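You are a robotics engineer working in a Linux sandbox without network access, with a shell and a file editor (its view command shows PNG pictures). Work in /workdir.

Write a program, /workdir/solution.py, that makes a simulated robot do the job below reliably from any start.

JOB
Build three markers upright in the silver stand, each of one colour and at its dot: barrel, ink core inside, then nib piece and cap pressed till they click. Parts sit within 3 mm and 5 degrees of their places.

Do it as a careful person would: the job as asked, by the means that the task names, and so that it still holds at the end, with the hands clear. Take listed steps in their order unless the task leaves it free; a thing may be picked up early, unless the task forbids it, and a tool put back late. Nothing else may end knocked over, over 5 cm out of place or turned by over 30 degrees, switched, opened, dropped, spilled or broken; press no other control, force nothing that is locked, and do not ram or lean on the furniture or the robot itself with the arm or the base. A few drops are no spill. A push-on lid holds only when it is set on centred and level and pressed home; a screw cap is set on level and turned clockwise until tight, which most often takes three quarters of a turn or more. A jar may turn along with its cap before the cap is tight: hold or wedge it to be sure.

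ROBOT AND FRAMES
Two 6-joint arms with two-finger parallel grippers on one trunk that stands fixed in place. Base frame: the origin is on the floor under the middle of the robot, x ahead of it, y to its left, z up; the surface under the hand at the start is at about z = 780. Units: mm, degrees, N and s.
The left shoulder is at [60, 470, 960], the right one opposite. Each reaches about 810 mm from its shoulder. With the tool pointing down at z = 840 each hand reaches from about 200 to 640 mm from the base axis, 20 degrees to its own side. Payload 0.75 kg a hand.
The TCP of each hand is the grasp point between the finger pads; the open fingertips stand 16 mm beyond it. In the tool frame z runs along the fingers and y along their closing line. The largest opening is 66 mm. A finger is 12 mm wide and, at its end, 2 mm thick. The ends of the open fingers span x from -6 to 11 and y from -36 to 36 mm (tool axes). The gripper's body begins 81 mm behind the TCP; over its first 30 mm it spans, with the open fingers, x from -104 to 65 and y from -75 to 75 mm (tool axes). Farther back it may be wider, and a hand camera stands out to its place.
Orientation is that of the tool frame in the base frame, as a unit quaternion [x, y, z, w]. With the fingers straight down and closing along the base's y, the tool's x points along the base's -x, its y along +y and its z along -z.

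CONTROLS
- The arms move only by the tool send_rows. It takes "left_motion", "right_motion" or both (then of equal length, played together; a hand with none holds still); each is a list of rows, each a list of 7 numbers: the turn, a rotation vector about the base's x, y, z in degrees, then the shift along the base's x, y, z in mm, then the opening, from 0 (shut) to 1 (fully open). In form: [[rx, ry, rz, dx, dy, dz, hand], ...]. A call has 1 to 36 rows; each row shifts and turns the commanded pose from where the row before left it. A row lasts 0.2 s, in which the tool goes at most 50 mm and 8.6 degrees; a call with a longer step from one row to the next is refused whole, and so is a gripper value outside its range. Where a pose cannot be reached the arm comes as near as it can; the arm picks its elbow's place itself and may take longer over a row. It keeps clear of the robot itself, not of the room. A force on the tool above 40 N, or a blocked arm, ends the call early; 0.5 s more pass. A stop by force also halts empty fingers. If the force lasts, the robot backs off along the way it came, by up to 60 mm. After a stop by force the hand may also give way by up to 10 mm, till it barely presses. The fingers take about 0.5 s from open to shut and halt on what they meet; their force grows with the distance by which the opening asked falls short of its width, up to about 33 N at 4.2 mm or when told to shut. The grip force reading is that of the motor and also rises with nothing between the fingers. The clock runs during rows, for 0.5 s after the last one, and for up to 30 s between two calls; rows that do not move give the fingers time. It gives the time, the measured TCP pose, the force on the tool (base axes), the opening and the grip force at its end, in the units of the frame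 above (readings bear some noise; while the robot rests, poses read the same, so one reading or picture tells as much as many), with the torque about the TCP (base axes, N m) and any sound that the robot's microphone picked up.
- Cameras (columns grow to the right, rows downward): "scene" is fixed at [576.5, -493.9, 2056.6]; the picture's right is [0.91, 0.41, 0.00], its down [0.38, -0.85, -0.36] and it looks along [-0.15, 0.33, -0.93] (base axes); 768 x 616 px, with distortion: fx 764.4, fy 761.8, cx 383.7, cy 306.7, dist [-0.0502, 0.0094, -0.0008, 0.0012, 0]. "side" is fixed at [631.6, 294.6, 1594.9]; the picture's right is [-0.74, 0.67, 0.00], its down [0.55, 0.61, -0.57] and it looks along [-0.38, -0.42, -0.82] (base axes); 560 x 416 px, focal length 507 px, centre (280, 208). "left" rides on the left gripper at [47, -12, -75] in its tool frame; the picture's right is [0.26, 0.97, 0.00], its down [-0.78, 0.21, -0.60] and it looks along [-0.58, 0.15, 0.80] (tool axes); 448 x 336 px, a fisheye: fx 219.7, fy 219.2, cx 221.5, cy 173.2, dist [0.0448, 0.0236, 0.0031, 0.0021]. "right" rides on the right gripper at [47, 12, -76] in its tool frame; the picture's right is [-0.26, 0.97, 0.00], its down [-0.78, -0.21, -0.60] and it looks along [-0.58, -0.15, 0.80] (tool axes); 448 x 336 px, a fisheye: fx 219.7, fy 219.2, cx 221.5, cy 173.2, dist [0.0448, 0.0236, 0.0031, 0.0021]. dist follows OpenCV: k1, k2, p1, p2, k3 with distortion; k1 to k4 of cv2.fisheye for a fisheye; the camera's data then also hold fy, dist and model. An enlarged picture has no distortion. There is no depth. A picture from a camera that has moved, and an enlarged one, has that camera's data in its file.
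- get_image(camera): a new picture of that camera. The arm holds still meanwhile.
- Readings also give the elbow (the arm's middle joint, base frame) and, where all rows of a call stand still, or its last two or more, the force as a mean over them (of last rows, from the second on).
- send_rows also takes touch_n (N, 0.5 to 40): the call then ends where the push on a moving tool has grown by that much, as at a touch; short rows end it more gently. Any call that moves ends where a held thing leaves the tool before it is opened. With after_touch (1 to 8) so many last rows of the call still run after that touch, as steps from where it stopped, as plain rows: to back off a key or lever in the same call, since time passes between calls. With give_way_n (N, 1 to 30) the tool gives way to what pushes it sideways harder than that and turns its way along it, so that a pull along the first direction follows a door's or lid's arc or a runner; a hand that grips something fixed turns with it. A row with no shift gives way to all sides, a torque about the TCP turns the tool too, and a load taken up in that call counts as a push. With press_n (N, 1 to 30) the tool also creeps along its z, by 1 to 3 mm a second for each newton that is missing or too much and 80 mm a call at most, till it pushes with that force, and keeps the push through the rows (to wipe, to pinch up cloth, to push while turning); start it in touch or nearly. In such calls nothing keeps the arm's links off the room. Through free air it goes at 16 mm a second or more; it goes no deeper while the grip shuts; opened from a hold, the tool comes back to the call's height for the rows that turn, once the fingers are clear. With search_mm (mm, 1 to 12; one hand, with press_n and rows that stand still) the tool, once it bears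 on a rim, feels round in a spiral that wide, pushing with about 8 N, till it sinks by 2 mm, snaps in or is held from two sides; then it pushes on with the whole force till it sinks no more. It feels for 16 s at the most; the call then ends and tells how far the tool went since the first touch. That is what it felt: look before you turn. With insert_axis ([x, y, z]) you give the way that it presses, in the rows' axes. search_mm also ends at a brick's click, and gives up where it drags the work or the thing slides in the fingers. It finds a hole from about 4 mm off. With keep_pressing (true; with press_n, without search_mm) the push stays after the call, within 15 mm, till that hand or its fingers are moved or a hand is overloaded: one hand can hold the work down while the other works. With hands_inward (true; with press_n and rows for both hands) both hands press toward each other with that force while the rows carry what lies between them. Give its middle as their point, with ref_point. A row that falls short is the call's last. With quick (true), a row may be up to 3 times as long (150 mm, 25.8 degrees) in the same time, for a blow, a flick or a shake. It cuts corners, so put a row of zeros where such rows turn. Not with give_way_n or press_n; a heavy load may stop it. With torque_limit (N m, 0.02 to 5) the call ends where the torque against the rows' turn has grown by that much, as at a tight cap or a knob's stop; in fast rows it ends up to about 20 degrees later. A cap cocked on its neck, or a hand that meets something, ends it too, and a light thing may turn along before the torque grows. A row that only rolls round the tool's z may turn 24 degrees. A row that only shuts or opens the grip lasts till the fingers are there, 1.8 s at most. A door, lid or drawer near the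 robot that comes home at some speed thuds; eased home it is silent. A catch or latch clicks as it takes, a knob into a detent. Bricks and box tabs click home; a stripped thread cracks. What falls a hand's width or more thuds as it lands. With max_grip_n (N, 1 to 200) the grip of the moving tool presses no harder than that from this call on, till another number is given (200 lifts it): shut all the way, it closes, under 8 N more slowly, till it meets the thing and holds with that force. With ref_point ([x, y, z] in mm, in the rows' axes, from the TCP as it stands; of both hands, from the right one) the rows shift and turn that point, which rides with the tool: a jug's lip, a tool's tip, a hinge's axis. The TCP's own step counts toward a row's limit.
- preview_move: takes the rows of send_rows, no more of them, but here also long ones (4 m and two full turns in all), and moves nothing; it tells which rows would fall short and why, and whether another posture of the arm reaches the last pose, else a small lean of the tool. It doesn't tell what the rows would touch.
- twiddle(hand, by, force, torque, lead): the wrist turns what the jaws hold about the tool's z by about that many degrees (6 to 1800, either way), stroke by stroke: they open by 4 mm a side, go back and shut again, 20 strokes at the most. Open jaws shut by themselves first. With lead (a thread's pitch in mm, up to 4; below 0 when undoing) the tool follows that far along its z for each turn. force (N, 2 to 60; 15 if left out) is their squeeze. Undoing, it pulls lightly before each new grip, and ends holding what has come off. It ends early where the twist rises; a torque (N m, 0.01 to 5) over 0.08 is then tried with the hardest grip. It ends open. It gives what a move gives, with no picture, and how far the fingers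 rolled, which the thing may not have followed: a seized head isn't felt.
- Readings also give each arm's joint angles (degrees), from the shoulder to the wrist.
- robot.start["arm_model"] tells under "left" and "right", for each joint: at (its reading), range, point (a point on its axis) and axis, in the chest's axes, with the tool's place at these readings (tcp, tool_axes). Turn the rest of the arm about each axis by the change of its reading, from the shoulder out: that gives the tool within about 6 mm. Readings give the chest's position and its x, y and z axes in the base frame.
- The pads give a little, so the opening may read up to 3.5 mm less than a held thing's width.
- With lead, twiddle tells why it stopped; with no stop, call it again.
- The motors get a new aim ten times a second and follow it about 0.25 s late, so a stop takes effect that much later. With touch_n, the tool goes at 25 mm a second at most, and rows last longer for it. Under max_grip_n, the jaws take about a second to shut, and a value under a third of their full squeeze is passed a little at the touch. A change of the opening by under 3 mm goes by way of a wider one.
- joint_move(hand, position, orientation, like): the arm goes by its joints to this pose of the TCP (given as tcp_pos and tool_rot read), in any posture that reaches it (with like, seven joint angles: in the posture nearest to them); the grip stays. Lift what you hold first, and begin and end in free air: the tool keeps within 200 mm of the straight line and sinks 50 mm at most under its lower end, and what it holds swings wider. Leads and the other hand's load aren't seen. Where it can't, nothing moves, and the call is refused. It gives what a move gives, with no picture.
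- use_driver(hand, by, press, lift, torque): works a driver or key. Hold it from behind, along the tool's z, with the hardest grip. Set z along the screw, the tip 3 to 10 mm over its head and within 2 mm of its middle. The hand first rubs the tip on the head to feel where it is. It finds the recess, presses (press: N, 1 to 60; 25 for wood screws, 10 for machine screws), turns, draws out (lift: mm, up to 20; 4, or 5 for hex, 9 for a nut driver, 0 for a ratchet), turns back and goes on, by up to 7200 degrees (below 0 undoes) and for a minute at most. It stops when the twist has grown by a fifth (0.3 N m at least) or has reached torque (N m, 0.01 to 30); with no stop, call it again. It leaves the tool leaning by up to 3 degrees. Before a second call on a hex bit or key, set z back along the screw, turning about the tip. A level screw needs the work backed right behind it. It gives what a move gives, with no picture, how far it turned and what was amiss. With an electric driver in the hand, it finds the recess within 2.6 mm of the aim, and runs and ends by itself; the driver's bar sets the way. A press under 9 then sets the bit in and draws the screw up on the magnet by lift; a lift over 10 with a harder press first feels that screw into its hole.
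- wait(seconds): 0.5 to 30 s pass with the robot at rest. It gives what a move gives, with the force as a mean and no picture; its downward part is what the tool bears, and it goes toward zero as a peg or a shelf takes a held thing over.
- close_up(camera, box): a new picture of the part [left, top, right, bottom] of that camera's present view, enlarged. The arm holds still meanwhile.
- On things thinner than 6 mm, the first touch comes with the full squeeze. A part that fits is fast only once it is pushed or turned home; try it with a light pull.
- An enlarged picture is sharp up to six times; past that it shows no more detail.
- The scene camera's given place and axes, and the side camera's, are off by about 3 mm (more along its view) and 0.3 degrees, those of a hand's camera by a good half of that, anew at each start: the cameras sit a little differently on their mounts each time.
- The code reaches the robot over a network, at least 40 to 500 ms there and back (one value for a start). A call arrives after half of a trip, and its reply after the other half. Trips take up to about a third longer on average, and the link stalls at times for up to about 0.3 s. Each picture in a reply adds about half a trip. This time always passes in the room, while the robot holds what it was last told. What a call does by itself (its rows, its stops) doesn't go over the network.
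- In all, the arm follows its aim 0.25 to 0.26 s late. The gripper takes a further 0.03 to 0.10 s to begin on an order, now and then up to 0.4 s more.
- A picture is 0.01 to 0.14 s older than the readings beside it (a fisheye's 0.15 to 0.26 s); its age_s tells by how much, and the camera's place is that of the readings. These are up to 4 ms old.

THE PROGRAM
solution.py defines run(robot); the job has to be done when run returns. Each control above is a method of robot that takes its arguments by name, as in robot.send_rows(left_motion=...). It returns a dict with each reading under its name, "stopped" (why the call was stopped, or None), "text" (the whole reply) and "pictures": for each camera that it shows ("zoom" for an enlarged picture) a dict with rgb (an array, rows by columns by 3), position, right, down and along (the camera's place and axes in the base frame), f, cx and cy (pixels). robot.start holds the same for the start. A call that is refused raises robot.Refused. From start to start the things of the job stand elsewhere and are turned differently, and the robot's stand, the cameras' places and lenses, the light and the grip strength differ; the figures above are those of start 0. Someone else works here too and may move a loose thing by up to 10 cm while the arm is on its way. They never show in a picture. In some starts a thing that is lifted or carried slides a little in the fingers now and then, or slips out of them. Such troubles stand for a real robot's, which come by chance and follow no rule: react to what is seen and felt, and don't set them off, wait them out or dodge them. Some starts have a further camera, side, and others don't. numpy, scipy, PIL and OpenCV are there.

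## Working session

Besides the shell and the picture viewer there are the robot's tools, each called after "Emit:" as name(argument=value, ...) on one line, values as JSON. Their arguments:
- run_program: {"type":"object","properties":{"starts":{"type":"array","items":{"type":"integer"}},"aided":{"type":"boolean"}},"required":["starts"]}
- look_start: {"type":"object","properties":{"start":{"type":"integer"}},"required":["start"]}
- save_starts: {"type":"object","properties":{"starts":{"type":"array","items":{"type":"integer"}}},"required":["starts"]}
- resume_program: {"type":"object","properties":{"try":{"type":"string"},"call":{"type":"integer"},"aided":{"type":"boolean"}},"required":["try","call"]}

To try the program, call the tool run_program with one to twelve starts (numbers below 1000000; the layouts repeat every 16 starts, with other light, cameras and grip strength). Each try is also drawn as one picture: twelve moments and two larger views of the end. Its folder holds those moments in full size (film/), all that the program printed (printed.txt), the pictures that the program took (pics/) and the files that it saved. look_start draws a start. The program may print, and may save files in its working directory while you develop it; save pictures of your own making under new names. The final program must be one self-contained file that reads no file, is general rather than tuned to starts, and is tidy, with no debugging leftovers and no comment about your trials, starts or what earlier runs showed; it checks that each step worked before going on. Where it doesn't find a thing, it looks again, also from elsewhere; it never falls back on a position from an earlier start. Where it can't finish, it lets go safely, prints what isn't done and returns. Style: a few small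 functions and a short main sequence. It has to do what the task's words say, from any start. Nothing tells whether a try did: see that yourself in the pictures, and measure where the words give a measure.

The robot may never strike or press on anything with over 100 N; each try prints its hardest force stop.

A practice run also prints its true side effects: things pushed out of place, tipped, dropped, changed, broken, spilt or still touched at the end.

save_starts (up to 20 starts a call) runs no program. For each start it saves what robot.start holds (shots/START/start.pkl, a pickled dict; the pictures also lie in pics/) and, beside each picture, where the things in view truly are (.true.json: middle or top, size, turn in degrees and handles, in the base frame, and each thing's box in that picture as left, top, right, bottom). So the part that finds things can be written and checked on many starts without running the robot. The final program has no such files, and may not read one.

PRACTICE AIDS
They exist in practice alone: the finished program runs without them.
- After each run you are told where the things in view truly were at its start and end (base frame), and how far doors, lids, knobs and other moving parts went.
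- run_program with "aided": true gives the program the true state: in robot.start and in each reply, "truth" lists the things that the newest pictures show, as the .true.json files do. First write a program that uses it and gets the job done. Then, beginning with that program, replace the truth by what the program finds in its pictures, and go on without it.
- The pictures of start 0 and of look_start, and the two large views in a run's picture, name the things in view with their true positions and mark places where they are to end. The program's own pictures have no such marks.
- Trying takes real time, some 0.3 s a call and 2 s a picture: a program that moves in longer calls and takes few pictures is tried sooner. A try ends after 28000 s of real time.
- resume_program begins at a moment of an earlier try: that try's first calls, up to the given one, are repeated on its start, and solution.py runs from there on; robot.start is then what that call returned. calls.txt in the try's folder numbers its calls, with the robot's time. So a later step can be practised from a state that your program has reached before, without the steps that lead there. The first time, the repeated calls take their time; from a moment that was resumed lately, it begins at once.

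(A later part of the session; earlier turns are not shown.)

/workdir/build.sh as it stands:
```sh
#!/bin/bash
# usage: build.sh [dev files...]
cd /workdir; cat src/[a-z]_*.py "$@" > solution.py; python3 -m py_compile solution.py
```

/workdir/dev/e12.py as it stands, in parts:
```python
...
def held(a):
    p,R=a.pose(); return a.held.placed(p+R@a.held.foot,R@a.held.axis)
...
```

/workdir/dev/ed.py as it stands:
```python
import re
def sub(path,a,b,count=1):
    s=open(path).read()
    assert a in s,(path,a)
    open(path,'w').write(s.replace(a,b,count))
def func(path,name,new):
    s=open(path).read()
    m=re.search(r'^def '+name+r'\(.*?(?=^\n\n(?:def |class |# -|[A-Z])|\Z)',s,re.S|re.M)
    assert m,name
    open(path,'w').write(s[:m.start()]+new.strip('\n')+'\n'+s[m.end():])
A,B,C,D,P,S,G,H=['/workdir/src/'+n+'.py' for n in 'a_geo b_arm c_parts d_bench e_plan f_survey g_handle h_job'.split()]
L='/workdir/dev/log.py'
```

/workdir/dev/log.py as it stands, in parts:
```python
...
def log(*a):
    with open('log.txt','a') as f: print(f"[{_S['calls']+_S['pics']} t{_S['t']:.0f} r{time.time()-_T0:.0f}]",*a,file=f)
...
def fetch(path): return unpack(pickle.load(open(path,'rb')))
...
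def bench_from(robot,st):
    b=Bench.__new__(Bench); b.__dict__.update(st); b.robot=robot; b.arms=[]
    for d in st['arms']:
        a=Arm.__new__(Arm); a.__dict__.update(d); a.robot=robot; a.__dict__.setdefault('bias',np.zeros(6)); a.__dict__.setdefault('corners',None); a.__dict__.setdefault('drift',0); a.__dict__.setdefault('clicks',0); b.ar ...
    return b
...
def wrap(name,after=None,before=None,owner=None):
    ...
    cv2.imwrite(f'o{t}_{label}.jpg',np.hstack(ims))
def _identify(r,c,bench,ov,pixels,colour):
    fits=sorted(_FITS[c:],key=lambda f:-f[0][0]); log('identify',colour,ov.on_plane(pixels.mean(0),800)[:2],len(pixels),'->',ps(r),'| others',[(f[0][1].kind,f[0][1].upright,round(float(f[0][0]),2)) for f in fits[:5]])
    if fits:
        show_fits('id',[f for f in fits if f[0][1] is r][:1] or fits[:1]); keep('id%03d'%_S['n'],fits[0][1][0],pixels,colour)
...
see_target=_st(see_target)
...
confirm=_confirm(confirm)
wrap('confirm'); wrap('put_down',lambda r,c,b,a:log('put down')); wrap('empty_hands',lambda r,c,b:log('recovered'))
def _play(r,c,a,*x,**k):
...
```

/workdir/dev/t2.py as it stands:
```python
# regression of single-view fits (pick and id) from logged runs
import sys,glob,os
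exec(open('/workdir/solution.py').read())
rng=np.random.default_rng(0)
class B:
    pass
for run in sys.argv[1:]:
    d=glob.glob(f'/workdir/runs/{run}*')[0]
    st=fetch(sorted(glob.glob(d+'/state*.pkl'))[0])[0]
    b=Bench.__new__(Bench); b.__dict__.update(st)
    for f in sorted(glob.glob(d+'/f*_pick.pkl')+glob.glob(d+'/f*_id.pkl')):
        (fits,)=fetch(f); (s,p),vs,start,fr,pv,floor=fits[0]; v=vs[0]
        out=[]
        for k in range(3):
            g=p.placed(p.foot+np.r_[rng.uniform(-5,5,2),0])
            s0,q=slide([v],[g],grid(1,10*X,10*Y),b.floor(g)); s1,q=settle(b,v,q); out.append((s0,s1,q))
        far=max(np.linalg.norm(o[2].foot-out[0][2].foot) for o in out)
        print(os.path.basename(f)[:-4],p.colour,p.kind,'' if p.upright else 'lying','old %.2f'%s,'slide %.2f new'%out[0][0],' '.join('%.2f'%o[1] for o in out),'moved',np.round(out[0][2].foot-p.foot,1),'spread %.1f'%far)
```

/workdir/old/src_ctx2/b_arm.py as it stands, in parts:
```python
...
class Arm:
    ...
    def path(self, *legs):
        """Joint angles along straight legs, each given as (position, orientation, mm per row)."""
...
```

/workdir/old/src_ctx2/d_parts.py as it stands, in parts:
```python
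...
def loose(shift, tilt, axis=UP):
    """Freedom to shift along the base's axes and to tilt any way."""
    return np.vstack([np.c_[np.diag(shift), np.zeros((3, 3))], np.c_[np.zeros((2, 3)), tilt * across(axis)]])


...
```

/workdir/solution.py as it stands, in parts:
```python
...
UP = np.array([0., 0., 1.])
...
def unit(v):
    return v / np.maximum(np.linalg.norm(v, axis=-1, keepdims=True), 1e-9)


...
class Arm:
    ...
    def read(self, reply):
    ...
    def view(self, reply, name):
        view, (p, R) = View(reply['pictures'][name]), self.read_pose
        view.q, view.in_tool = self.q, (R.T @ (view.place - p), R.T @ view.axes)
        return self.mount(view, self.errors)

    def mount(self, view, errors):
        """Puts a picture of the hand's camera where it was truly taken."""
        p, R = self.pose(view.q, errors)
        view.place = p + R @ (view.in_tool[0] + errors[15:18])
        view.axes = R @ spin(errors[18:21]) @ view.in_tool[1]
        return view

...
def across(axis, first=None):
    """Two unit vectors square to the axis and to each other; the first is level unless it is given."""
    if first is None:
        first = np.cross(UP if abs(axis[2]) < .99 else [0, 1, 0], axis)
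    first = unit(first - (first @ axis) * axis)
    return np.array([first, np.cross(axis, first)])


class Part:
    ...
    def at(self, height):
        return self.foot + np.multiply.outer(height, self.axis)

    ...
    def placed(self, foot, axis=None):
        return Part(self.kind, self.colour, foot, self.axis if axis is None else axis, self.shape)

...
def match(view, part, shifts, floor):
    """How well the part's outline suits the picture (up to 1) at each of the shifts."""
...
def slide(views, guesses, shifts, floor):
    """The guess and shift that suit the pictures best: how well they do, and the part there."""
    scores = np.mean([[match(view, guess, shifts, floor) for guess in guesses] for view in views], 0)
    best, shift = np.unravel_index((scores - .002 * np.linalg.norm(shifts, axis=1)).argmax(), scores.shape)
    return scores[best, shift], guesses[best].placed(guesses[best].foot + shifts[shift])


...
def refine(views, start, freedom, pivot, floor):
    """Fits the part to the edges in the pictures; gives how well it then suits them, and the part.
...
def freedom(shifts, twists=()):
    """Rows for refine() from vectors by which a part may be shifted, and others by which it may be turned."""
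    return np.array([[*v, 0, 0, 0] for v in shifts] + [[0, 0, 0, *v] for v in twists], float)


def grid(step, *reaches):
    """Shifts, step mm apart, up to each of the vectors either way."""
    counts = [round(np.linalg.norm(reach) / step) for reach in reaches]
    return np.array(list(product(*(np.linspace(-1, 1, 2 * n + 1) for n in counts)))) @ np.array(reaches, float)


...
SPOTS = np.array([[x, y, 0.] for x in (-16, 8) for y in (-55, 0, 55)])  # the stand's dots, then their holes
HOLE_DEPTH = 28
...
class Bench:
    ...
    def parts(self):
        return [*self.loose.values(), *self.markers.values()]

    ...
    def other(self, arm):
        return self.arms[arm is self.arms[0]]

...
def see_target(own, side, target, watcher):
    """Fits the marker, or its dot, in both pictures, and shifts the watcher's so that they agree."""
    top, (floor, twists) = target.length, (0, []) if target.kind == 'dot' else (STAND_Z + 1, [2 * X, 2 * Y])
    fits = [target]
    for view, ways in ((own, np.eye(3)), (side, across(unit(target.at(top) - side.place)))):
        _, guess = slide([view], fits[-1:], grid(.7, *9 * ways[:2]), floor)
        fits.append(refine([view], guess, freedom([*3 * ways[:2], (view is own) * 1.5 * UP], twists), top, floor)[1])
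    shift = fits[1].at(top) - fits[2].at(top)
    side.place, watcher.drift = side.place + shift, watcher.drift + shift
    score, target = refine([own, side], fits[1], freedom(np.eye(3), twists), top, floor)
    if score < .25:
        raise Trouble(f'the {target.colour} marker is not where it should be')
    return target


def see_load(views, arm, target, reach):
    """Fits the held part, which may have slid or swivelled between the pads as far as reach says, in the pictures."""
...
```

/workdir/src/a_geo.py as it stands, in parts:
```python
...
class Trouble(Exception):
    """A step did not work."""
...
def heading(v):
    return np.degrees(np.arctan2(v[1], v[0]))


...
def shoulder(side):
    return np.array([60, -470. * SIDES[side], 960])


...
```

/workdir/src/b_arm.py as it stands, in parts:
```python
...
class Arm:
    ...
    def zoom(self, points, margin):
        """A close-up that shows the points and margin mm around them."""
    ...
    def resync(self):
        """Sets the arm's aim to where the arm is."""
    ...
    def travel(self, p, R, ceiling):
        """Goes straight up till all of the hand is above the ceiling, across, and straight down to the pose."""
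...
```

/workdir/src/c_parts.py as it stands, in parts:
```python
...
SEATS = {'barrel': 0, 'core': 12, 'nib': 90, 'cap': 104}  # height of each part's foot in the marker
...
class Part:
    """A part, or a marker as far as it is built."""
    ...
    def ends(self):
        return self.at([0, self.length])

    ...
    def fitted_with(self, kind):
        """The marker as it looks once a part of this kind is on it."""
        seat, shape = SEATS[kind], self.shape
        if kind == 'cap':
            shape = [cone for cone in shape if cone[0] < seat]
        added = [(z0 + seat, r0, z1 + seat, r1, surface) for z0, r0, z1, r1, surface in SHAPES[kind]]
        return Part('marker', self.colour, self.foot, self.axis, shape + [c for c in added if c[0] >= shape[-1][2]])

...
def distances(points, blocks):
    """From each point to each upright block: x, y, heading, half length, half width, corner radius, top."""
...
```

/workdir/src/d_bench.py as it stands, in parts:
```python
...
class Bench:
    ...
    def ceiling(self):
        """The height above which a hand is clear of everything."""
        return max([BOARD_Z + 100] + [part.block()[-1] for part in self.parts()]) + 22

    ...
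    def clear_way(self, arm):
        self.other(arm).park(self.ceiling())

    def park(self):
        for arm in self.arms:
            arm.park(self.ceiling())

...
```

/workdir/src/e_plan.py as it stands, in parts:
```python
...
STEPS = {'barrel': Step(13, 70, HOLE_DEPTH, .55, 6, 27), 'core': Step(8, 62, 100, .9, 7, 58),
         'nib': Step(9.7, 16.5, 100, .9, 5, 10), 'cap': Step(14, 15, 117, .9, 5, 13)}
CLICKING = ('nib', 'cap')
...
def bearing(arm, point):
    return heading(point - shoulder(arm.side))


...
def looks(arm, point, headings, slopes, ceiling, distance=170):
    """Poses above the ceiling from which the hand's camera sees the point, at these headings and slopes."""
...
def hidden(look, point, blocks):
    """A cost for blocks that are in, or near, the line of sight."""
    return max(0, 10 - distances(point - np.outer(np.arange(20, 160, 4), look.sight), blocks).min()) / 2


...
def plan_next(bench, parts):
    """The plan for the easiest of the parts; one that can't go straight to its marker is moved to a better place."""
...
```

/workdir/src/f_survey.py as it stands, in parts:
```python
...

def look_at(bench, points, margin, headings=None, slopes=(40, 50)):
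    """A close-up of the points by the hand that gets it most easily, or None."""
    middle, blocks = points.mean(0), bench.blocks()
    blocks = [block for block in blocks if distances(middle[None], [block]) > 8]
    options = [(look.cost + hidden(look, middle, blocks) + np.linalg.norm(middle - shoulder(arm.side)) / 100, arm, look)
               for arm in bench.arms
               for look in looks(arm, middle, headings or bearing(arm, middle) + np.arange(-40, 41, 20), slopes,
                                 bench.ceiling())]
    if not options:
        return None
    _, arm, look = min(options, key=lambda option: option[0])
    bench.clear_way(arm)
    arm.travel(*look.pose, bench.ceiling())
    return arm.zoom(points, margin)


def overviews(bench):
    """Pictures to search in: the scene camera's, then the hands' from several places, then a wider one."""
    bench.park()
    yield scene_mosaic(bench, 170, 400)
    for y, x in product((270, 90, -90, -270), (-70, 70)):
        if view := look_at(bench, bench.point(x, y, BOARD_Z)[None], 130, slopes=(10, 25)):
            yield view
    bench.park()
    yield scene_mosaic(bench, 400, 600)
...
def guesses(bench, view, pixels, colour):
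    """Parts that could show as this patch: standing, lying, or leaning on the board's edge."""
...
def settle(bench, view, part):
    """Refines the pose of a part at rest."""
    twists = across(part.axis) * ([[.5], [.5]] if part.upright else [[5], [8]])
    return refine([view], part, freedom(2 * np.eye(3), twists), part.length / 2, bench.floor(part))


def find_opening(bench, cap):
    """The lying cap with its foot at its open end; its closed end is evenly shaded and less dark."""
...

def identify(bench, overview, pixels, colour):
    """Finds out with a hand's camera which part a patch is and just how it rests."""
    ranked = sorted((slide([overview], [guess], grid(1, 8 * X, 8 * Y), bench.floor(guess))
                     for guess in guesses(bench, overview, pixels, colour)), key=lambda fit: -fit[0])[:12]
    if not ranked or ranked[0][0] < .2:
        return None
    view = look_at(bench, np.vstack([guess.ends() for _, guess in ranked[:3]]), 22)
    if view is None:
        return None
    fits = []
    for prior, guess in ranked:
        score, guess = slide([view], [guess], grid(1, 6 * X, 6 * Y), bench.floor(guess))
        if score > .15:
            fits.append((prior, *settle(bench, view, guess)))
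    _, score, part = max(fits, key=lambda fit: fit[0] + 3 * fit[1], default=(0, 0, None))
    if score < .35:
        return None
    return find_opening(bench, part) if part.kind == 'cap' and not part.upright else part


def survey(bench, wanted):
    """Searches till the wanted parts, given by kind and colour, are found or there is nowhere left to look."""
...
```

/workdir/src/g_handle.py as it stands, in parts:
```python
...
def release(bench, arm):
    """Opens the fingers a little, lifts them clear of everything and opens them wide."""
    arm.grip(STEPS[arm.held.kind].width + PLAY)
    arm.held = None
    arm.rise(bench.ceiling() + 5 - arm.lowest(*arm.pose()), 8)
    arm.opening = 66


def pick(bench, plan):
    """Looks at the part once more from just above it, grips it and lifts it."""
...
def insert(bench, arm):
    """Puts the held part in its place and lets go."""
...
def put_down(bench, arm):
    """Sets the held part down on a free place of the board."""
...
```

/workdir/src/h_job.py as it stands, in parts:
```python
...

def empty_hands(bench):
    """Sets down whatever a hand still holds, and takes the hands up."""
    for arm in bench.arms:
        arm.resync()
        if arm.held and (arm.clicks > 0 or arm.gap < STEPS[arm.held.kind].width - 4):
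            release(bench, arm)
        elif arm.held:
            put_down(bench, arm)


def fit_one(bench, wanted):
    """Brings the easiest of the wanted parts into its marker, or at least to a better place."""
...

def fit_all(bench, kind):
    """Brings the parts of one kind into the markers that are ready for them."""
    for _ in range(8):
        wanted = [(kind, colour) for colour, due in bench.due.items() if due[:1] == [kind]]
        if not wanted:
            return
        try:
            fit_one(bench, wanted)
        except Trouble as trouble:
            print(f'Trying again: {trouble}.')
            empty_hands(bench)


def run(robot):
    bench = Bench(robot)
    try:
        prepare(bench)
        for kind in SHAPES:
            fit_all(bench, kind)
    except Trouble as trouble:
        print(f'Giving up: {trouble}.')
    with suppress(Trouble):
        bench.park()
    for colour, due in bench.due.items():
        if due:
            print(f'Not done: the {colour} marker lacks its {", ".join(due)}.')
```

```bash
cd /workdir && python3 - <<'EOF'
import json,glob,collections
c=collections.Counter()
for s in range(16):
    names=set()
    for f in glob.glob(f'shots/{s}/pics/*.true.json'):
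        d=json.load(open(f)); d=d if isinstance(d,list) else d.get('things',d)
        names|={t['name'] for t in d}
    c.update(n for n in names if not n.startswith(('red ','blue ','purple ')))
print(c)
EOF
cat > dev/t3.py <<'EOF'
# regression of two-view fits (m1) from logged runs
import sys,glob,os
exec(open('/workdir/solution.py').read())
class W: drift=0
class FakeArm:
    def __init__(s,a,view,load): s.a=a; a.q=view.q; s._l=load
    def load(s): return s._l
    def pose(s): return s.a.pose()
    def place_of(s,p): return s.a.place_of(p)
for run in sys.argv[1:]:
    d=glob.glob(f'/workdir/runs/{run}*')[0]
    st=fetch(sorted(glob.glob(d+'/state*.pkl'))[0])[0]; b=bench_from(None,st)
    for f in sorted(glob.glob(d+'/f*_m1.pkl')):
        (fits,)=fetch(f); (s,t),vs,*_=fits[0]; (sl,l),vl,*_=fits[1]
        own,side=vl; first=vs[0]; load=vs[1].parts[0]
        arm=min(b.arms,key=lambda a:np.linalg.norm(a.mount(copy.copy(own),a.errors).place-own.place)); w=b.other(arm); w.mount(side,w.errors)
        own.parts=side.parts=[load]
        hole=b.holes[t.colour]; nominal=t.placed(hole-HOLE_DEPTH*UP-(t.kind=='dot')*b.axes@(SPOTS[3]-SPOTS[0]),UP)
        W.drift=0; t2=see_target(first,side,nominal,W); fa=FakeArm(arm,own,load)
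        s2,l2=see_load([own,side],fa,t2,1); R=arm.pose()[1]
        print(os.path.basename(f)[:4],load.kind,'own %.1f'%unit(t.at(t.length)-own.place)[2],'| old %.2f'%sl,np.round((l.foot-load.foot)@R,1),'| new %.2f'%s2,np.round((l2.foot-load.foot)@R,1),'| rel change',np.round((l2.foot-t2.at(t2.length))-(l.foot-t.at(t.length)),1),'target',np.round(t2.at(t2.length)-nominal.at(t2.length),1))
EOF
python3 dev/t3.py 034 037 | sed 's/  */ /g; s/\[ /[/g; s/ \]/]/g' > view/t3_old.txt
cat > /tmp/e.py <<'EOF'
exec(open('dev/ed.py').read())
sub(G,'''    for view, ways in ((own, np.eye(3)), (side, across(unit(target.at(top) - side.place)))):
        _, guess = slide([view], fits[-1:], grid(.7, *9 * ways[:2]), floor)
        fits.append(refine([view], guess, freedom([*3 * ways[:2], (view is own) * 1.5 * UP], twists), top, floor)[1])
''','''    for view in (own, side):
        ways = across(unit(target.at(top) - view.place))
        _, guess = slide([view], fits[-1:], grid(.7, *10 * ways), floor)
        fits.append(refine([view], guess, freedom(3 * ways, twists), top, floor)[1])
''')
EOF
python3 /tmp/e.py && ./build.sh dev/log.py && python3 dev/t3.py 034 037 | sed 's/  */ /g; s/\[ /[/g; s/ \]/]/g' > view/t3_new.txt; paste -d'\n' <(cut -d'|' -f1,3 view/t3_old.txt) <(cut -d'|' -f3,4 view/t3_new.txt) | paste - - 
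```

```text
Counter({'marker stand': 16, 'marker parts board': 16, 'light green marker': 9, 'dark green fine tip cap': 8, 'white card panel': 4, 'dark green marker': 3, 'stamp scrubber': 1, 'spray button': 1, 'gift box lid': 1})
f023 barrel own -1.0 | new 0.90 [-1.6 -0.6 -0.4] 	 new 0.91 [-1.7 -0.7 0.4] | rel change [0.4 -0. -0.3] target [0.8 1.1 0.6]
f027 barrel own -0.9 | new 0.87 [-1.2 0.2 -1.6] 	 new 0.95 [-1.4 0.1 -1.2] | rel change [0.5 -0.3 -0.6] target [0.5 1.8 0.6]
f031 barrel own -0.9 | new 0.93 [-1.3 0.9 -1.4] 	 new 0.99 [-1.3 0.9 -1.2] | rel change [-0.2 -0.5 1.3] target [0.3 1.3 0.4]
f032 barrel own -0.9 | new 0.89 [1.9 -0.8 1.] 	 new 0.97 [1.6 -0.9 1.1] | rel change [0.3 -0.5 -0.6] target [0.5 1. 0.5]
f036 core own -1.0 | new 1.00 [-1.4 0.5 -0.3] 	 new 1.00 [-1.8 0.5 1.1] | rel change [-0.1 0. 0.1] target [-0.1 0.9 0.2]
f040 core own -1.0 | new 0.97 [-0.4 0.5 1.2] 	 new 0.96 [-0.9 0.4 2.7] | rel change [-0. 0.1 0.1] target [-0.7 0.7 -0.1]
f044 core own -0.9 | new 1.00 [-3. 0.4 0.8] 	 new 1.00 [-3.1 0.4 1.4] | rel change [0.1 0. -0.2] target [-0.5 1.4 -0.1]
f048 nib own -0.9 | new 0.78 [-0.8 0.9 -1.9] 	 new 0.80 [-1.1 0.7 -0.7] | rel change [0.1 -0.1 -0.1] target [-0.5 0.6 -0.]
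f052 nib own -0.9 | new 0.89 [-1. 0.9 0.4] 	 new 0.87 [-1. 0.8 0.4] | rel change [0.1 -0. -0.1] target [-0.4 0.6 0.1]
f053 nib own -0.9 | new 0.88 [0.3 -0.4 0.8] 	 new 0.88 [0.3 -0.5 0.8] | rel change [0.1 -0.1 -0.1] target [-0.4 0.8 0.2]
f057 nib own -0.8 | new 0.90 [-1. 0.8 1.5] 	 new 0.90 [-0.9 0.8 1.] | rel change [0.1 0. -0.1] target [-0.8 1.1 0.3]
f061 cap own -0.9 | new 0.99 [-1.1 0.6 -0.8] 	 new 1.00 [-1.2 0.5 -0.5] | rel change [-0.2 -0. 0.4] target [-0.7 1. -0.3]
f063 cap own -0.9 | new 0.86 [-1.5 -0.3 -1.3] 	 new 0.86 [-1.6 -0.4 -0.7] | rel change [-0.4 -0.2 -0.2] target [-0.4 1.4 0.1]
f065 cap own -0.9 | new 0.97 [2. 0.6 0.9] 	 new 0.96 [1.8 0.5 1.6] | rel change [-0.1 0. 0.1] target [-1. 0.9 -0.2]
f069 cap own -0.4 | new 1.00 [2. 0.3 -0.5] 	 new 0.98 [1.9 0.4 -1.7] | rel change [-0.2 0.4 -0.5] target [-0.9 -0.6 0.5]
f073 cap own -0.1 | new 0.70 [2.1 -0.5 3.1] 	 new 0.78 [0.2 -0.4 2.2] | rel change [0.1 -0.1 1.6] target [0.1 0. 0.1]
f074 cap own -0.1 | new 0.71 [0.1 -0.2 -1.2] 	 new 0.74 [-0.1 -0.2 -1.5] | rel change [0.1 -0.2 -3.9] target [0.1 -0.1 0.1]
f075 cap own -0.1 | new 0.65 [1. 0.3 -0.2] 	 new 0.66 [1.1 0.4 -0.6] | rel change [0. 0. -1.] target [-0.1 -0.3 0.3]
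f076 cap own -0.1 | new 0.73 [3. -0.5 0.2] 	 new 0.72 [0.1 -0.4 -0.6] | rel change [0.4 -0.2 -0.6] target [-0.3 -0.5 0.6]
f077 cap own -0.1 | new 0.74 [2.9 0.3 -0.4] 	 new 0.75 [2.9 0.3 -0.7] | rel change [0. 0. -3.] target [-0.3 -0.5 0.4]
f078 cap own -0.1 | new 0.67 [0.8 -0. -0.1] 	 new 0.70 [0.8 -0. -0.2] | rel change [0.2 -0.1 2.2] target [-0.2 -0.4 0.4]
f015 barrel own -0.9 | new 0.90 [-2.9 -0.1 -1.6] 	 new 0.88 [-3.8 0. -1.3] | rel change [-0. 0.4 1.9] target [1.1 0.6 0.3]
f016 barrel own -0.9 | new 0.93 [-1.1 0. 2.] 	 new 0.97 [-1.1 0.2 3.7] | rel change [0.4 0.1 -0.8] target [0.6 0.5 0.1]
f020 barrel own -0.9 | new 0.88 [0.4 0.6 -0.] 	 new 0.90 [-0.4 0.5 0.2] | rel change [0.3 -0.5 1.9] target [1.4 0.9 0.7]
f024 barrel own -0.8 | new 0.90 [-1.8 2.1 -1.4] 	 new 0.96 [-2. 2.1 -1.] | rel change [-0.1 0.7 1.2] target [0.7 0.3 0.1]
f025 barrel own -0.8 | new 0.88 [0.3 -0.6 1.2] 	 new 0.97 [0. -0.5 1.8] | rel change [0.1 0.7 -0.6] target [0.4 0.2 0.1]
f026 barrel own -0.8 | new 0.83 [2.2 -1.2 1.4] 	 new 0.98 [3.6 -1. 3.5] | rel change [0.1 0.6 -0.6] target [0.7 0.5 0.1]
f030 core own -0.9 | new 1.00 [-2.4 -0.1 -0.5] 	 new 1.00 [-2.4 -0.1 0.1] | rel change [-0. 0. -0.2] target [0.6 0.8 0.4]
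f034 core own -0.9 | new 1.00 [-0.9 -0.3 0.8] 	 new 1.00 [-1. -0.3 1.4] | rel change [-0.1 -0.1 0.2] target [1. 1.1 0.5]
f038 core own -0.9 | new 1.00 [-0.6 0.1 1.4] 	 new 1.00 [-0.5 0.2 -0.4] | rel change [0.1 0. 0.] target [1.6 1.3 1.5]
f042 nib own -0.8 | new 0.90 [-0.2 -0.4 0.9] 	 new 0.90 [-0.2 -0.4 0.2] | rel change [0.1 0.1 -0.2] target [0.5 1. 1.]
f046 nib own -0.8 | new 0.86 [-0.9 0.4 2.6] 	 new 0.85 [-0.7 0.5 2.] | rel change [0.1 0.1 -0.3] target [0.3 0.9 0.4]
f047 nib own -0.8 | new 0.85 [0.5 -0.7 0.6] 	 new 0.84 [0.6 -0.6 0.1] | rel change [0.1 0. -0.3] target [0.4 0.7 0.3]
f051 nib own -0.4 | new 0.71 [2. 1.4 0.5] 	 new 0.81 [3.4 0.8 -3.] | rel change [-1.2 -0. 1.2] target [0.3 0.8 -0.4]
f082 cap own -0.9 | new 0.99 [1.9 -0.3 1.3] 	 new 0.99 [1.9 -0.3 1.3] | rel change [0. 0. 0.1] target [0.3 0.8 0.4]
f086 cap own -0.9 | new 0.96 [-1.2 -0.8 1.7] 	 new 1.00 [-1.1 -0.8 0.9] | rel change [0.4 0.3 0.] target [1. 1.1 0.6]
```

```bash
cd /workdir && cat > /tmp/e.py <<'EOF'
exec(open('dev/ed.py').read())
func(S,'look_at','''def look_at(bench, points, margin, headings=None, slopes=(40, 50)):
    """A close-up of the points by the hand that gets it most easily, or None."""
    middle, blocks = points.mean(0), bench.blocks()
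    blocks = [block for block in blocks if distances(middle[None], [block]) > 8]
    options = [(look.cost + hidden(look, middle, blocks) + np.linalg.norm(middle - shoulder(arm.side)) / 100, arm, look)
               for arm in bench.arms
               for look in looks(arm, middle, headings or bearing(arm, middle) + np.arange(-40, 41, 20), slopes,
                                 bench.ceiling())]
    if not options:
        return None
    _, arm, look = min(options, key=lambda option: option[0])
    bench.clear_way(arm)
    arm.travel(*look.pose, bench.ceiling())
    return arm.zoom(points, margin)


def two_looks(bench, points, margin, slopes=(40, 50), first=None):
    """A close-up of the points and then, if it is asked for, one from another side."""
    if first := first or look_at(bench, points, margin, None, slopes):
        yield first
        headings = heading(points.mean(0) - first.place) + np.r_[-120:-39:20, 40:121:20]
        if second := look_at(bench, points, margin, list(headings), slopes):
            yield second
''')
func(S,'identify','''def identify(bench, overview, pixels, colour):
    """Finds out with a hand's camera which part a patch is and just how it rests."""
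    ranked = sorted((slide([overview], [guess], grid(1, 8 * X, 8 * Y), bench.floor(guess))
                     for guess in guesses(bench, overview, pixels, colour)), key=lambda fit: -fit[0])[:12]
    if not ranked or ranked[0][0] < .2:
        return None
    for view in two_looks(bench, np.vstack([guess.ends() for _, guess in ranked[:3]]), 22):
        fits = []
        for prior, guess in ranked:
            score, guess = slide([view], [guess], grid(1, 6 * X, 6 * Y), bench.floor(guess))
            if score > .15:
                fits.append((prior, *settle(bench, view, guess)))
        _, score, part = max(fits, key=lambda fit: fit[0] + 3 * fit[1], default=(0, 0, None))
        if score < .2:
            return None
        if score > (.5 if part.kind == 'nib' else .68):
            return find_opening(bench, part) if part.kind == 'cap' and not part.upright else part
    return None
''')
func(G,'confirm','''def see_seat(view, part, marker):
    """The part as the picture shows it on the marker, at its seat or above, or None."""
    view.parts = [marker]
    floor = marker.ends()[1, 2] + 1 if part.radius <= marker.radius else 0
    rises = np.arange(16, 50, 2) if part.kind == 'core' else np.arange(-4, 25)
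    score, seen = slide([view], [part.placed(part.foot + rise * UP) for rise in rises],
                        grid(.7, 6 * unit(np.cross(UP, part.foot - view.place))), floor)
    return seen if score > .45 else None


def confirm(bench, arm, kind, colour):
    """Checks that a part that has been let go of sits in its place, where a core is out of sight, and notes it."""
    marker = bench.markers[colour]
    part = Part(kind, colour, bench.holes[colour] + (SEATS[kind] - HOLE_DEPTH) * UP)
    points = part.at([max(0, part.length - 70), part.length + 15])
    for view in two_looks(bench, points, 15, (50, 60), bench.other(arm).zoom(points, 15)):
        seen = see_seat(view, part, marker)
        if (seen.foot[2] < part.foot[2] + 6.5 if seen else kind == 'core') and (arm.clicks > 0 or kind not in CLICKING):
            bench.markers[colour] = part if kind == 'barrel' else marker if kind == 'core' else marker.fitted_with(kind)
            return bench.due[colour].remove(kind)
    if seen:
        bench.loose[kind, colour] = seen
    raise Trouble(f'the {part} is not in its place')
''')
func(H,'empty_hands','''def empty_hands(bench):
    """Sets down whatever a hand still holds, unless it has clicked home or is gone."""
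    for arm in bench.arms:
        if arm.held:
            arm.resync()
            if arm.clicks > 0 or arm.gap < STEPS[arm.held.kind].width - 4:
                release(bench, arm)
            else:
                put_down(bench, arm)
''')
func(H,'fit_one','''def fit_one(bench, parts):
    """Brings the easiest of the parts into its marker, or at least to a better place."""
    plan = plan_next(bench, parts)
    pick(bench, plan)
    if plan.direct:
        insert(bench, plan.arm)
        confirm(bench, plan.arm, plan.part.kind, plan.part.colour)
    else:
        put_down(bench, plan.arm)
''')
func(H,'fit_all','''def fit_all(bench, kind):
    """Brings the parts of one kind into the markers that are ready for them."""
    for _ in range(10):
        try:
            empty_hands(bench)
            wanted = [(kind, colour) for colour, due in bench.due.items() if due[:1] == [kind]]
            if any(key not in bench.loose for key in wanted):
                survey(bench, wanted)
            parts = [bench.loose[key] for key in wanted if key in bench.loose]
            if not parts:
                return
            fit_one(bench, parts)
        except Trouble as trouble:
            print(f'Trying again: {trouble}.')
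''')
sub(H,'''    with suppress(Trouble):
        bench.park()
''','''    with suppress(Trouble):
        empty_hands(bench)
        bench.park()
''')
sub('dev/log.py',"wrap('empty_hands',lambda r,c,b:log('recovered'))","wrap('release',lambda r,c,b,a:None)")
EOF
python3 /tmp/e.py && ./build.sh dev/log.py && sed -n '/^def free_place/,/^$/p' src/e_plan.py | head -5
```

```text
def free_place(bench, arm):
    """A place on the board for the held part, standing or lying, from which it is easy to take, and the hold."""
    part, blocks, options = arm.held, bench.blocks(), []
    spots = [bench.point(x, y, BOARD_Z) for x in (-88, -55, -15) for y in range(-210, 211, 15)]
    rooms = distances(np.array(spots), blocks[2:]).min(1)
```

Emit:
run_program(starts=[12,3], aided=true)

```text
start 12: the program ran to its end; ended at 926 s after 386 calls; force stops 0; side effects: none; picture: runs/038_start12/film.png
truly, at the start (base frame, mm): red marker barrel middle [555.0, 120.0, 841.0], turned -90.0 degrees; red ink core middle [555.0, -272.0, 830.0], turned -90.0 degrees; purple marker barrel middle [555.0, 172.0, 841.0], turned -90.0 degrees; purple ink core middle [555.0, -168.0, 830.0], turned -90.0 degrees; blue marker barrel middle [555.0, 68.0, 841.0], turned -90.0 degrees; blue ink core middle [555.0, -220.0, 830.0], turned -90.0 degrees; red nib piece middle [487.0, 198.0, 809.0], turned 107.0 degrees; red marker cap middle [421.0, -101.0, 808.0], turned -116.0 degrees; purple nib piece middle [452.0, -23.0, 809.0], turned -173.0 degrees; purple marker cap middle [372.0, -189.0, 798.0], turned 136.0 degrees; blue nib piece middle [392.0, 84.0, 798.0], turned 81.0 degrees; blue marker cap middle [387.0, -308.0, 787.0], turned -56.0 degrees; marker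 stand middle [515.0, -50.0, 808.0], turned -90.0 degrees; marker parts board middle [500.0, -50.0, 796.0], turned -90.0 degrees; gift box lid middle [675.0, 690.0, 816.0], turned -84.0 degrees; spray button middle [680.0, 525.0, 892.0], slid to -0.0 (shut 0.0, open 6.0)
truly, at the end (base frame, mm): red marker barrel middle [523.0, 5.0, 847.0], turned -119.0 degrees; red ink core middle [522.0, 6.0, 848.0], turned -104.0 degrees; purple marker barrel middle [523.0, -50.0, 847.0], turned -132.0 degrees; purple ink core middle [523.0, -50.0, 848.0], turned -109.0 degrees; blue marker barrel middle [523.0, -105.0, 847.0], turned -30.0 degrees; blue ink core middle [523.0, -104.0, 848.0], turned -101.0 degrees; red nib piece middle [523.0, 5.0, 907.0], turned 43.0 degrees; red marker cap middle [523.0, 5.0, 919.0], turned -110.0 degrees; purple nib piece middle [523.0, -50.0, 907.0], turned -163.0 degrees; purple marker cap middle [523.0, -50.0, 919.0], turned 67.0 degrees; blue nib piece middle [523.0, -105.0, 907.0], turned 50.0 degrees; blue marker cap middle [523.0, -105.0, 919.0], turned -180.0 degrees
truly, parts that move: spray button slides from 0 (shut) to 6 (open) mm: -0 at the start, -0 to -0 on the way, -0 at the end
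266 120 925 1071

start 3: the program ran to its end; ended at 884 s after 370 calls; force stops 0; side effects: none; picture: runs/038_start3/film.png
truly, at the start (base frame, mm): red marker barrel middle [505.0, 170.0, 841.0], turned -90.0 degrees; red ink core middle [505.0, -222.0, 830.0], turned -90.0 degrees; purple marker barrel middle [505.0, 222.0, 841.0], turned -90.0 degrees; purple ink core middle [505.0, -118.0, 830.0], turned -90.0 degrees; blue marker barrel middle [505.0, 118.0, 841.0], turned -90.0 degrees; blue ink core middle [505.0, -170.0, 830.0], turned -90.0 degrees; red nib piece middle [435.0, 306.0, 786.0], turned 23.0 degrees; red marker cap middle [328.0, -133.0, 798.0], turned 1.0 degrees; purple nib piece middle [364.0, 109.0, 809.0], turned -105.0 degrees; purple marker cap middle [332.0, -179.0, 787.0], turned 91.0 degrees; blue nib piece middle [445.0, 196.0, 809.0], turned -68.0 degrees; blue marker cap middle [320.0, -202.0, 798.0], turned 91.0 degrees; marker stand middle [465.0, 0.0, 808.0], turned -90.0 degrees; marker parts board middle [450.0, 0.0, 796.0], turned -90.0 degrees; dark green fine tip cap middle [659.0, 222.0, 787.0], turned 54.0 degrees; dark green marker middle [722.0, 178.0, 787.0], turned -126.0 degrees
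truly, at the end (base frame, mm): red marker barrel middle [473.0, 55.0, 847.0], turned -114.0 degrees; red ink core middle [473.0, 55.0, 848.0], turned -142.0 degrees; purple marker barrel middle [473.0, 0.0, 847.0], turned -103.0 degrees; purple ink core middle [473.0, 1.0, 848.0], turned -99.0 degrees; blue marker barrel middle [473.0, -55.0, 847.0], turned -25.0 degrees; blue ink core middle [473.0, -55.0, 848.0], turned -81.0 degrees; red nib piece middle [473.0, 55.0, 907.0], turned 122.0 degrees; red marker cap middle [473.0, 55.0, 919.0], turned 20.0 degrees; purple nib piece middle [473.0, 0.0, 907.0], turned -153.0 degrees; purple marker cap middle [473.0, 0.0, 919.0], turned 8.0 degrees; blue nib piece middle [473.0, -55.0, 907.0], turned -158.0 degrees; blue marker cap middle [473.0, -55.0, 919.0], turned 51.0 degrees; spray button middle [630.0, 575.0, 892.0], slid to -0.0 (shut 0.0, open 6.0); stamp cleaner spray middle [630.0, 575.0, 830.0], turned -90.0 degrees
truly, parts that move: spray button slides from 0 (shut) to 6 (open) mm: -0 at the start, -0 to -0 on the way, -0 at the end
254 116 884 993
```

```bash
cd /workdir && cp solution.py old/solution_038.py && cp -r src old/src_038
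cat > dev/brief.py <<'EOF'
# one line per part from a run's log
import sys,glob,re
for d in sorted(glob.glob(f'/workdir/runs/{sys.argv[1]}*')):
    print('==',d.split('/')[-1]); line=''; ids=[]
    for l in open(d+'/log.txt'):
        l=re.sub(r'\s+',' ',l).replace('[ ','[').replace(' ]',']'); m=re.match(r'\[(\d+) t(\d+) r\d+\] (.*)',l)
        if not m: continue
        t,s=m[2],m[3].strip(); f=lambda p:(re.search(p,s) or [0,'?'])[1]
        if s.startswith('cal '): print(' cal',s.split()[1],'res',f(r'\] (\[.*?\]) tips').replace('0.','.'),'shift',[round(float(x)) for x in f(r'(?:left|right) \[(.*?)\]').split()[12:15]])
        elif s.startswith('identify'): ids.append('None' if '-> None' in s else f(r'-> \w+ (\w+)')+('~' if ' mid ' in s else '')+f(r"others \[\('\w+', [\w.]+, ([\d.]+)").lstrip('0'))
        elif s.startswith('end shades'): ids.append(s)
        elif s.startswith('survey done'): print(' ids',' '.join(ids),s[11:]); ids=[]
        elif s.startswith('PICK'):
            if line: print(line)
            line=f" {m[1]} t{t} {s.split()[1][0].upper()} c{f(r'cost ([-.0-9]+)')} {'MOVE ' if 'MOVE' in s else ''}{f(r'(\w+ \w+) foot')}{'~' if ' mid ' in s else ''} g{f(r'grasp tilt (-?[0-9]+)')}"
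        elif re.match(r'fit \d+ pick',s): line+=' s'+s.split()[3].lstrip('0')
        elif s.startswith('line_up'): line+=' u'+s.split()[1]
        elif s.startswith('lower'): line+=' l'+s.split()[4]
        elif s.startswith('picked'): line+=' gap'+f(r'gap ([\d.]+)')+' |'
        elif s.startswith('own sees'): line+=' m'+f(r'score ([\d.]+)').lstrip('0')+'/%.0f'%max(abs(float(x)) for x in f(r'watcher shift \[(.*?)\]').split())+'/%.0f'%max(abs(float(x)) for x in f(r'change \[(.*?)\]').split())
        elif s.startswith('check'): line+=' k'+f(r'score ([\d.]+)').lstrip('0')
        elif s.startswith('entered'): line+=' NO' if 'None' in s else ' in'
        elif s.startswith('press'): line+=' p'+s.split()[1]
        elif s.startswith('seated'): line+='' if 'True' in s else ' UNSEATED'
        elif s.startswith('!'): line+=' '+s[2:].replace('send_rows ','').replace('heard: ','').strip()[:90]
        elif re.match(r'fit \d+ ok',s): line+=' ok'+s.split()[3].lstrip('0')+'/'+f(r'moved \[\S+ \S+ (\S+)\]')
        elif s.startswith(('TROUBLE','REFUSED','put down')): line+=' '+s[:100]
    print(line)
EOF
python3 dev/brief.py 038
```

```text
== 038_start12
 cal left res [.09, .11, .16, .18, .16, .26, .11] shift [12, 3, 2]
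 cal right res [.16, .13, .12, .09, .17, .07, .07] shift [0, 2, -2]
 ids end shades [76. 79. 82.] 179.0 cap~1.0 cap1.0 core1.0 core1.0 core1.0 cap1.0 nib.95 barrel.98 barrel.97 barrel.99 nib.79 nib.88 , missing []
 69 t169 L c1.1 red barrel g38 s.96 u1 l-0.4 gap12.0 | m.92/1/2 u7 l2.3 k.93 in ok.99/3.
 96 t229 L c4.1 purple barrel g60 s.99 u2 l0.5 gap12.2 | m.87/1/2 u4 l5.4 NO m.88/2/1 u2 l3.2 k.95 in ok.94/4.
 131 t315 L c9.0 blue barrel g68 s1.00 u1 l2.7 l1.7 l2.2 gap11.5 | m.90/1/2 u7 l0.9 k.90 in ok.99/4.
 162 t394 R c0.4 blue core g30 s1.00 u1 l-0.4 gap6.9 | m1.00/0/3 u2 l1.4 k1.00 in ok.03/28.
 184 t448 R c0.9 purple core g38 s1.00 u1 l-1.2 gap7.1 | m.99/1/2 u1 l-2.4 k1.00 in ok.02/30.
 204 t496 R c2.1 red core g45 s1.00 u1 l-0.5 gap6.8 | m.98/1/2 u1 l0.1 k1.00 in ok.12/0.
 226 t549 R c1.0 purple nib g30 s.91 u1 l-1.7 gap8.5 | m.89/1/1 u1 l-1.2 k.83 in snap p2 ok.88/5.
 248 t597 R c1.1 blue nib g30 s.81 u1 l0.1 gap8.3 | m.87/0/2 u1 l1.5 k.80 in snap ok.84/5.
 268 t645 L c1.8 red nib g38 s.89 u2 l0.4 gap7.9 | m.89/1/1 u1 l-1.9 k.70 NO m.87/1/1 u3 l0.8 k.91 in snap p2 ok.89/5.
 301 t718 R c1.7 purple cap g38 s1.00 u2 l0.4 gap13.1 | m.98/1/1 u1 l1.6 k.97 in snap p4 ok1.00/4.
 326 t777 L c2.2 red cap g38 s.85 u1 l-1.8 gap13.0 | m1.00/2/2 u3 l2.9 NO m.98/1/2 u1 l-3.0 k.97 in snap p4 ok1.00/5.
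 358 t848 R c12.7 blue cap~ g-75 s1.00 u1 l1.6 l1.5 l1.1 gap13.1 | m1.00/0/2 u1 l-1.1 k.90 in snap p3 ok1.00/4.
== 038_start3
 cal left res [.08, .09, .11, .1, .1, .1, .08] shift [1, 3, 2]
 cal right res [.34, .23, .22, .33, .14, .27, .15] shift [-1, 2, 1]
 ids end shades [46. 55. 58.] 135.5 cap~.82 cap1.0 cap1.0 core1.0 core1.0 core1.0 barrel.97 barrel.98 barrel.96 nib~.85 nib.89 nib.85 , missing []
 73 t186 L c0.2 red barrel g23 s.94 u1 l0.3 gap11.9 | m.98/1/3 u4 l0.9 k.96 in ok.98/4.
 95 t232 L c0.9 purple barrel g30 s.95 u1 l-0.4 gap11.9 | m.94/1/4 u2 l-1.7 k.97 in ok.97/4.
 118 t286 L c2.6 blue barrel g45 s.94 u1 l-1.1 gap11.7 | m.98/1/1 u6 l-0.9 k.99 in ok.98/4.
 145 t348 R c0.3 blue core g23 s1.00 u1 l2.6 l-0.1 gap7.0 | m1.00/0/2 u3 l-1.4 k1.00 in ok.05/32.
 168 t402 R c1.0 purple core g30 s1.00 u1 l-1.1 gap7.1 | m1.00/0/1 u2 l2.0 k.99 in ok.07/0.
 189 t450 R c2.3 red core g45 s1.00 u1 l-2.2 gap7.0 | m.96/1/3 u1 l0.2 k.98 in ok.05/0.
 211 t503 L c1.2 purple nib g30 s.92 u1 l1.5 l-0.7 gap8.3 | m.90/1/2 u1 l-0.5 k.81 in snap p2 ok.92/4.
 235 t558 L c2.5 blue nib g45 s.88 u1 l-0.1 gap8.6 | m.87/1/4 u1 l0.4 k.65 NO m.84/2/2 u3 l-2.6 k.67 in snap p2 ok.82/5.
 268 t627 L c14.5 red nib~ g68 s.82 u3 l0.2 gap8.4 | m.83/1/3 u1 l-0.1 k.89 in snap p3 ok.94/5.
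 295 t693 L c1.4 red cap g38 s1.00 u1 l-2.8 gap12.8 | m1.00/0/1 u1 l-1.2 k.99 in snap p3 ok.97/4.
 318 t746 R c1.4 blue cap g23 s.91 u1 l-0.4 gap12.9 | m1.00/0/3 u1 l-0.8 k.95 in snap p3 ok1.00/4.
 341 t800 R c13.8 purple cap~ g83 s.98 u2 l-0.5 gap13.0 | m.79/0/3 u2 l-0.3 k.65 in snap p3 ok.78/5.
```

View /workdir/runs/038_start3/film.png

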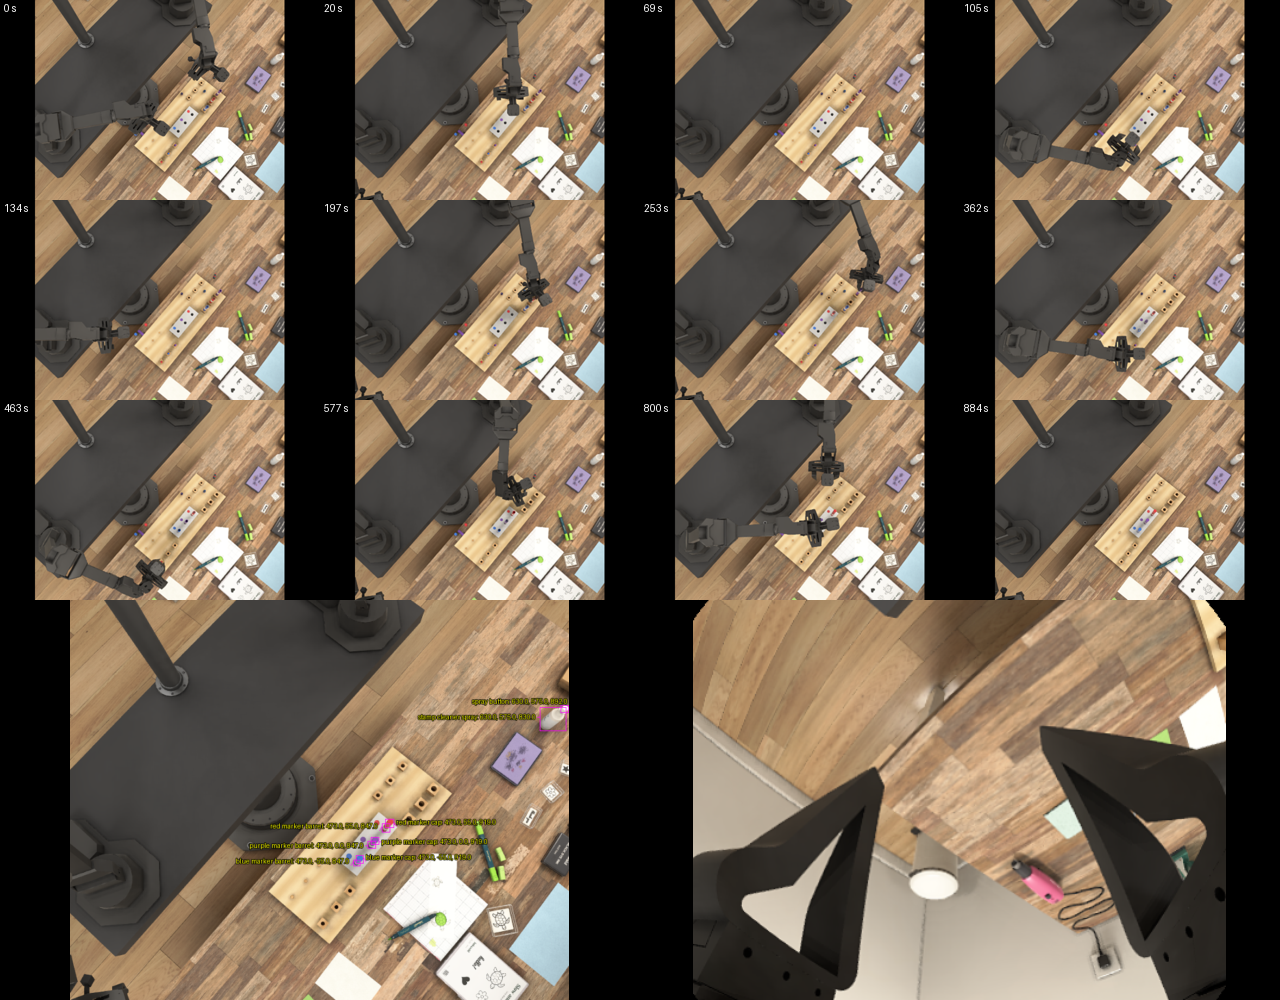

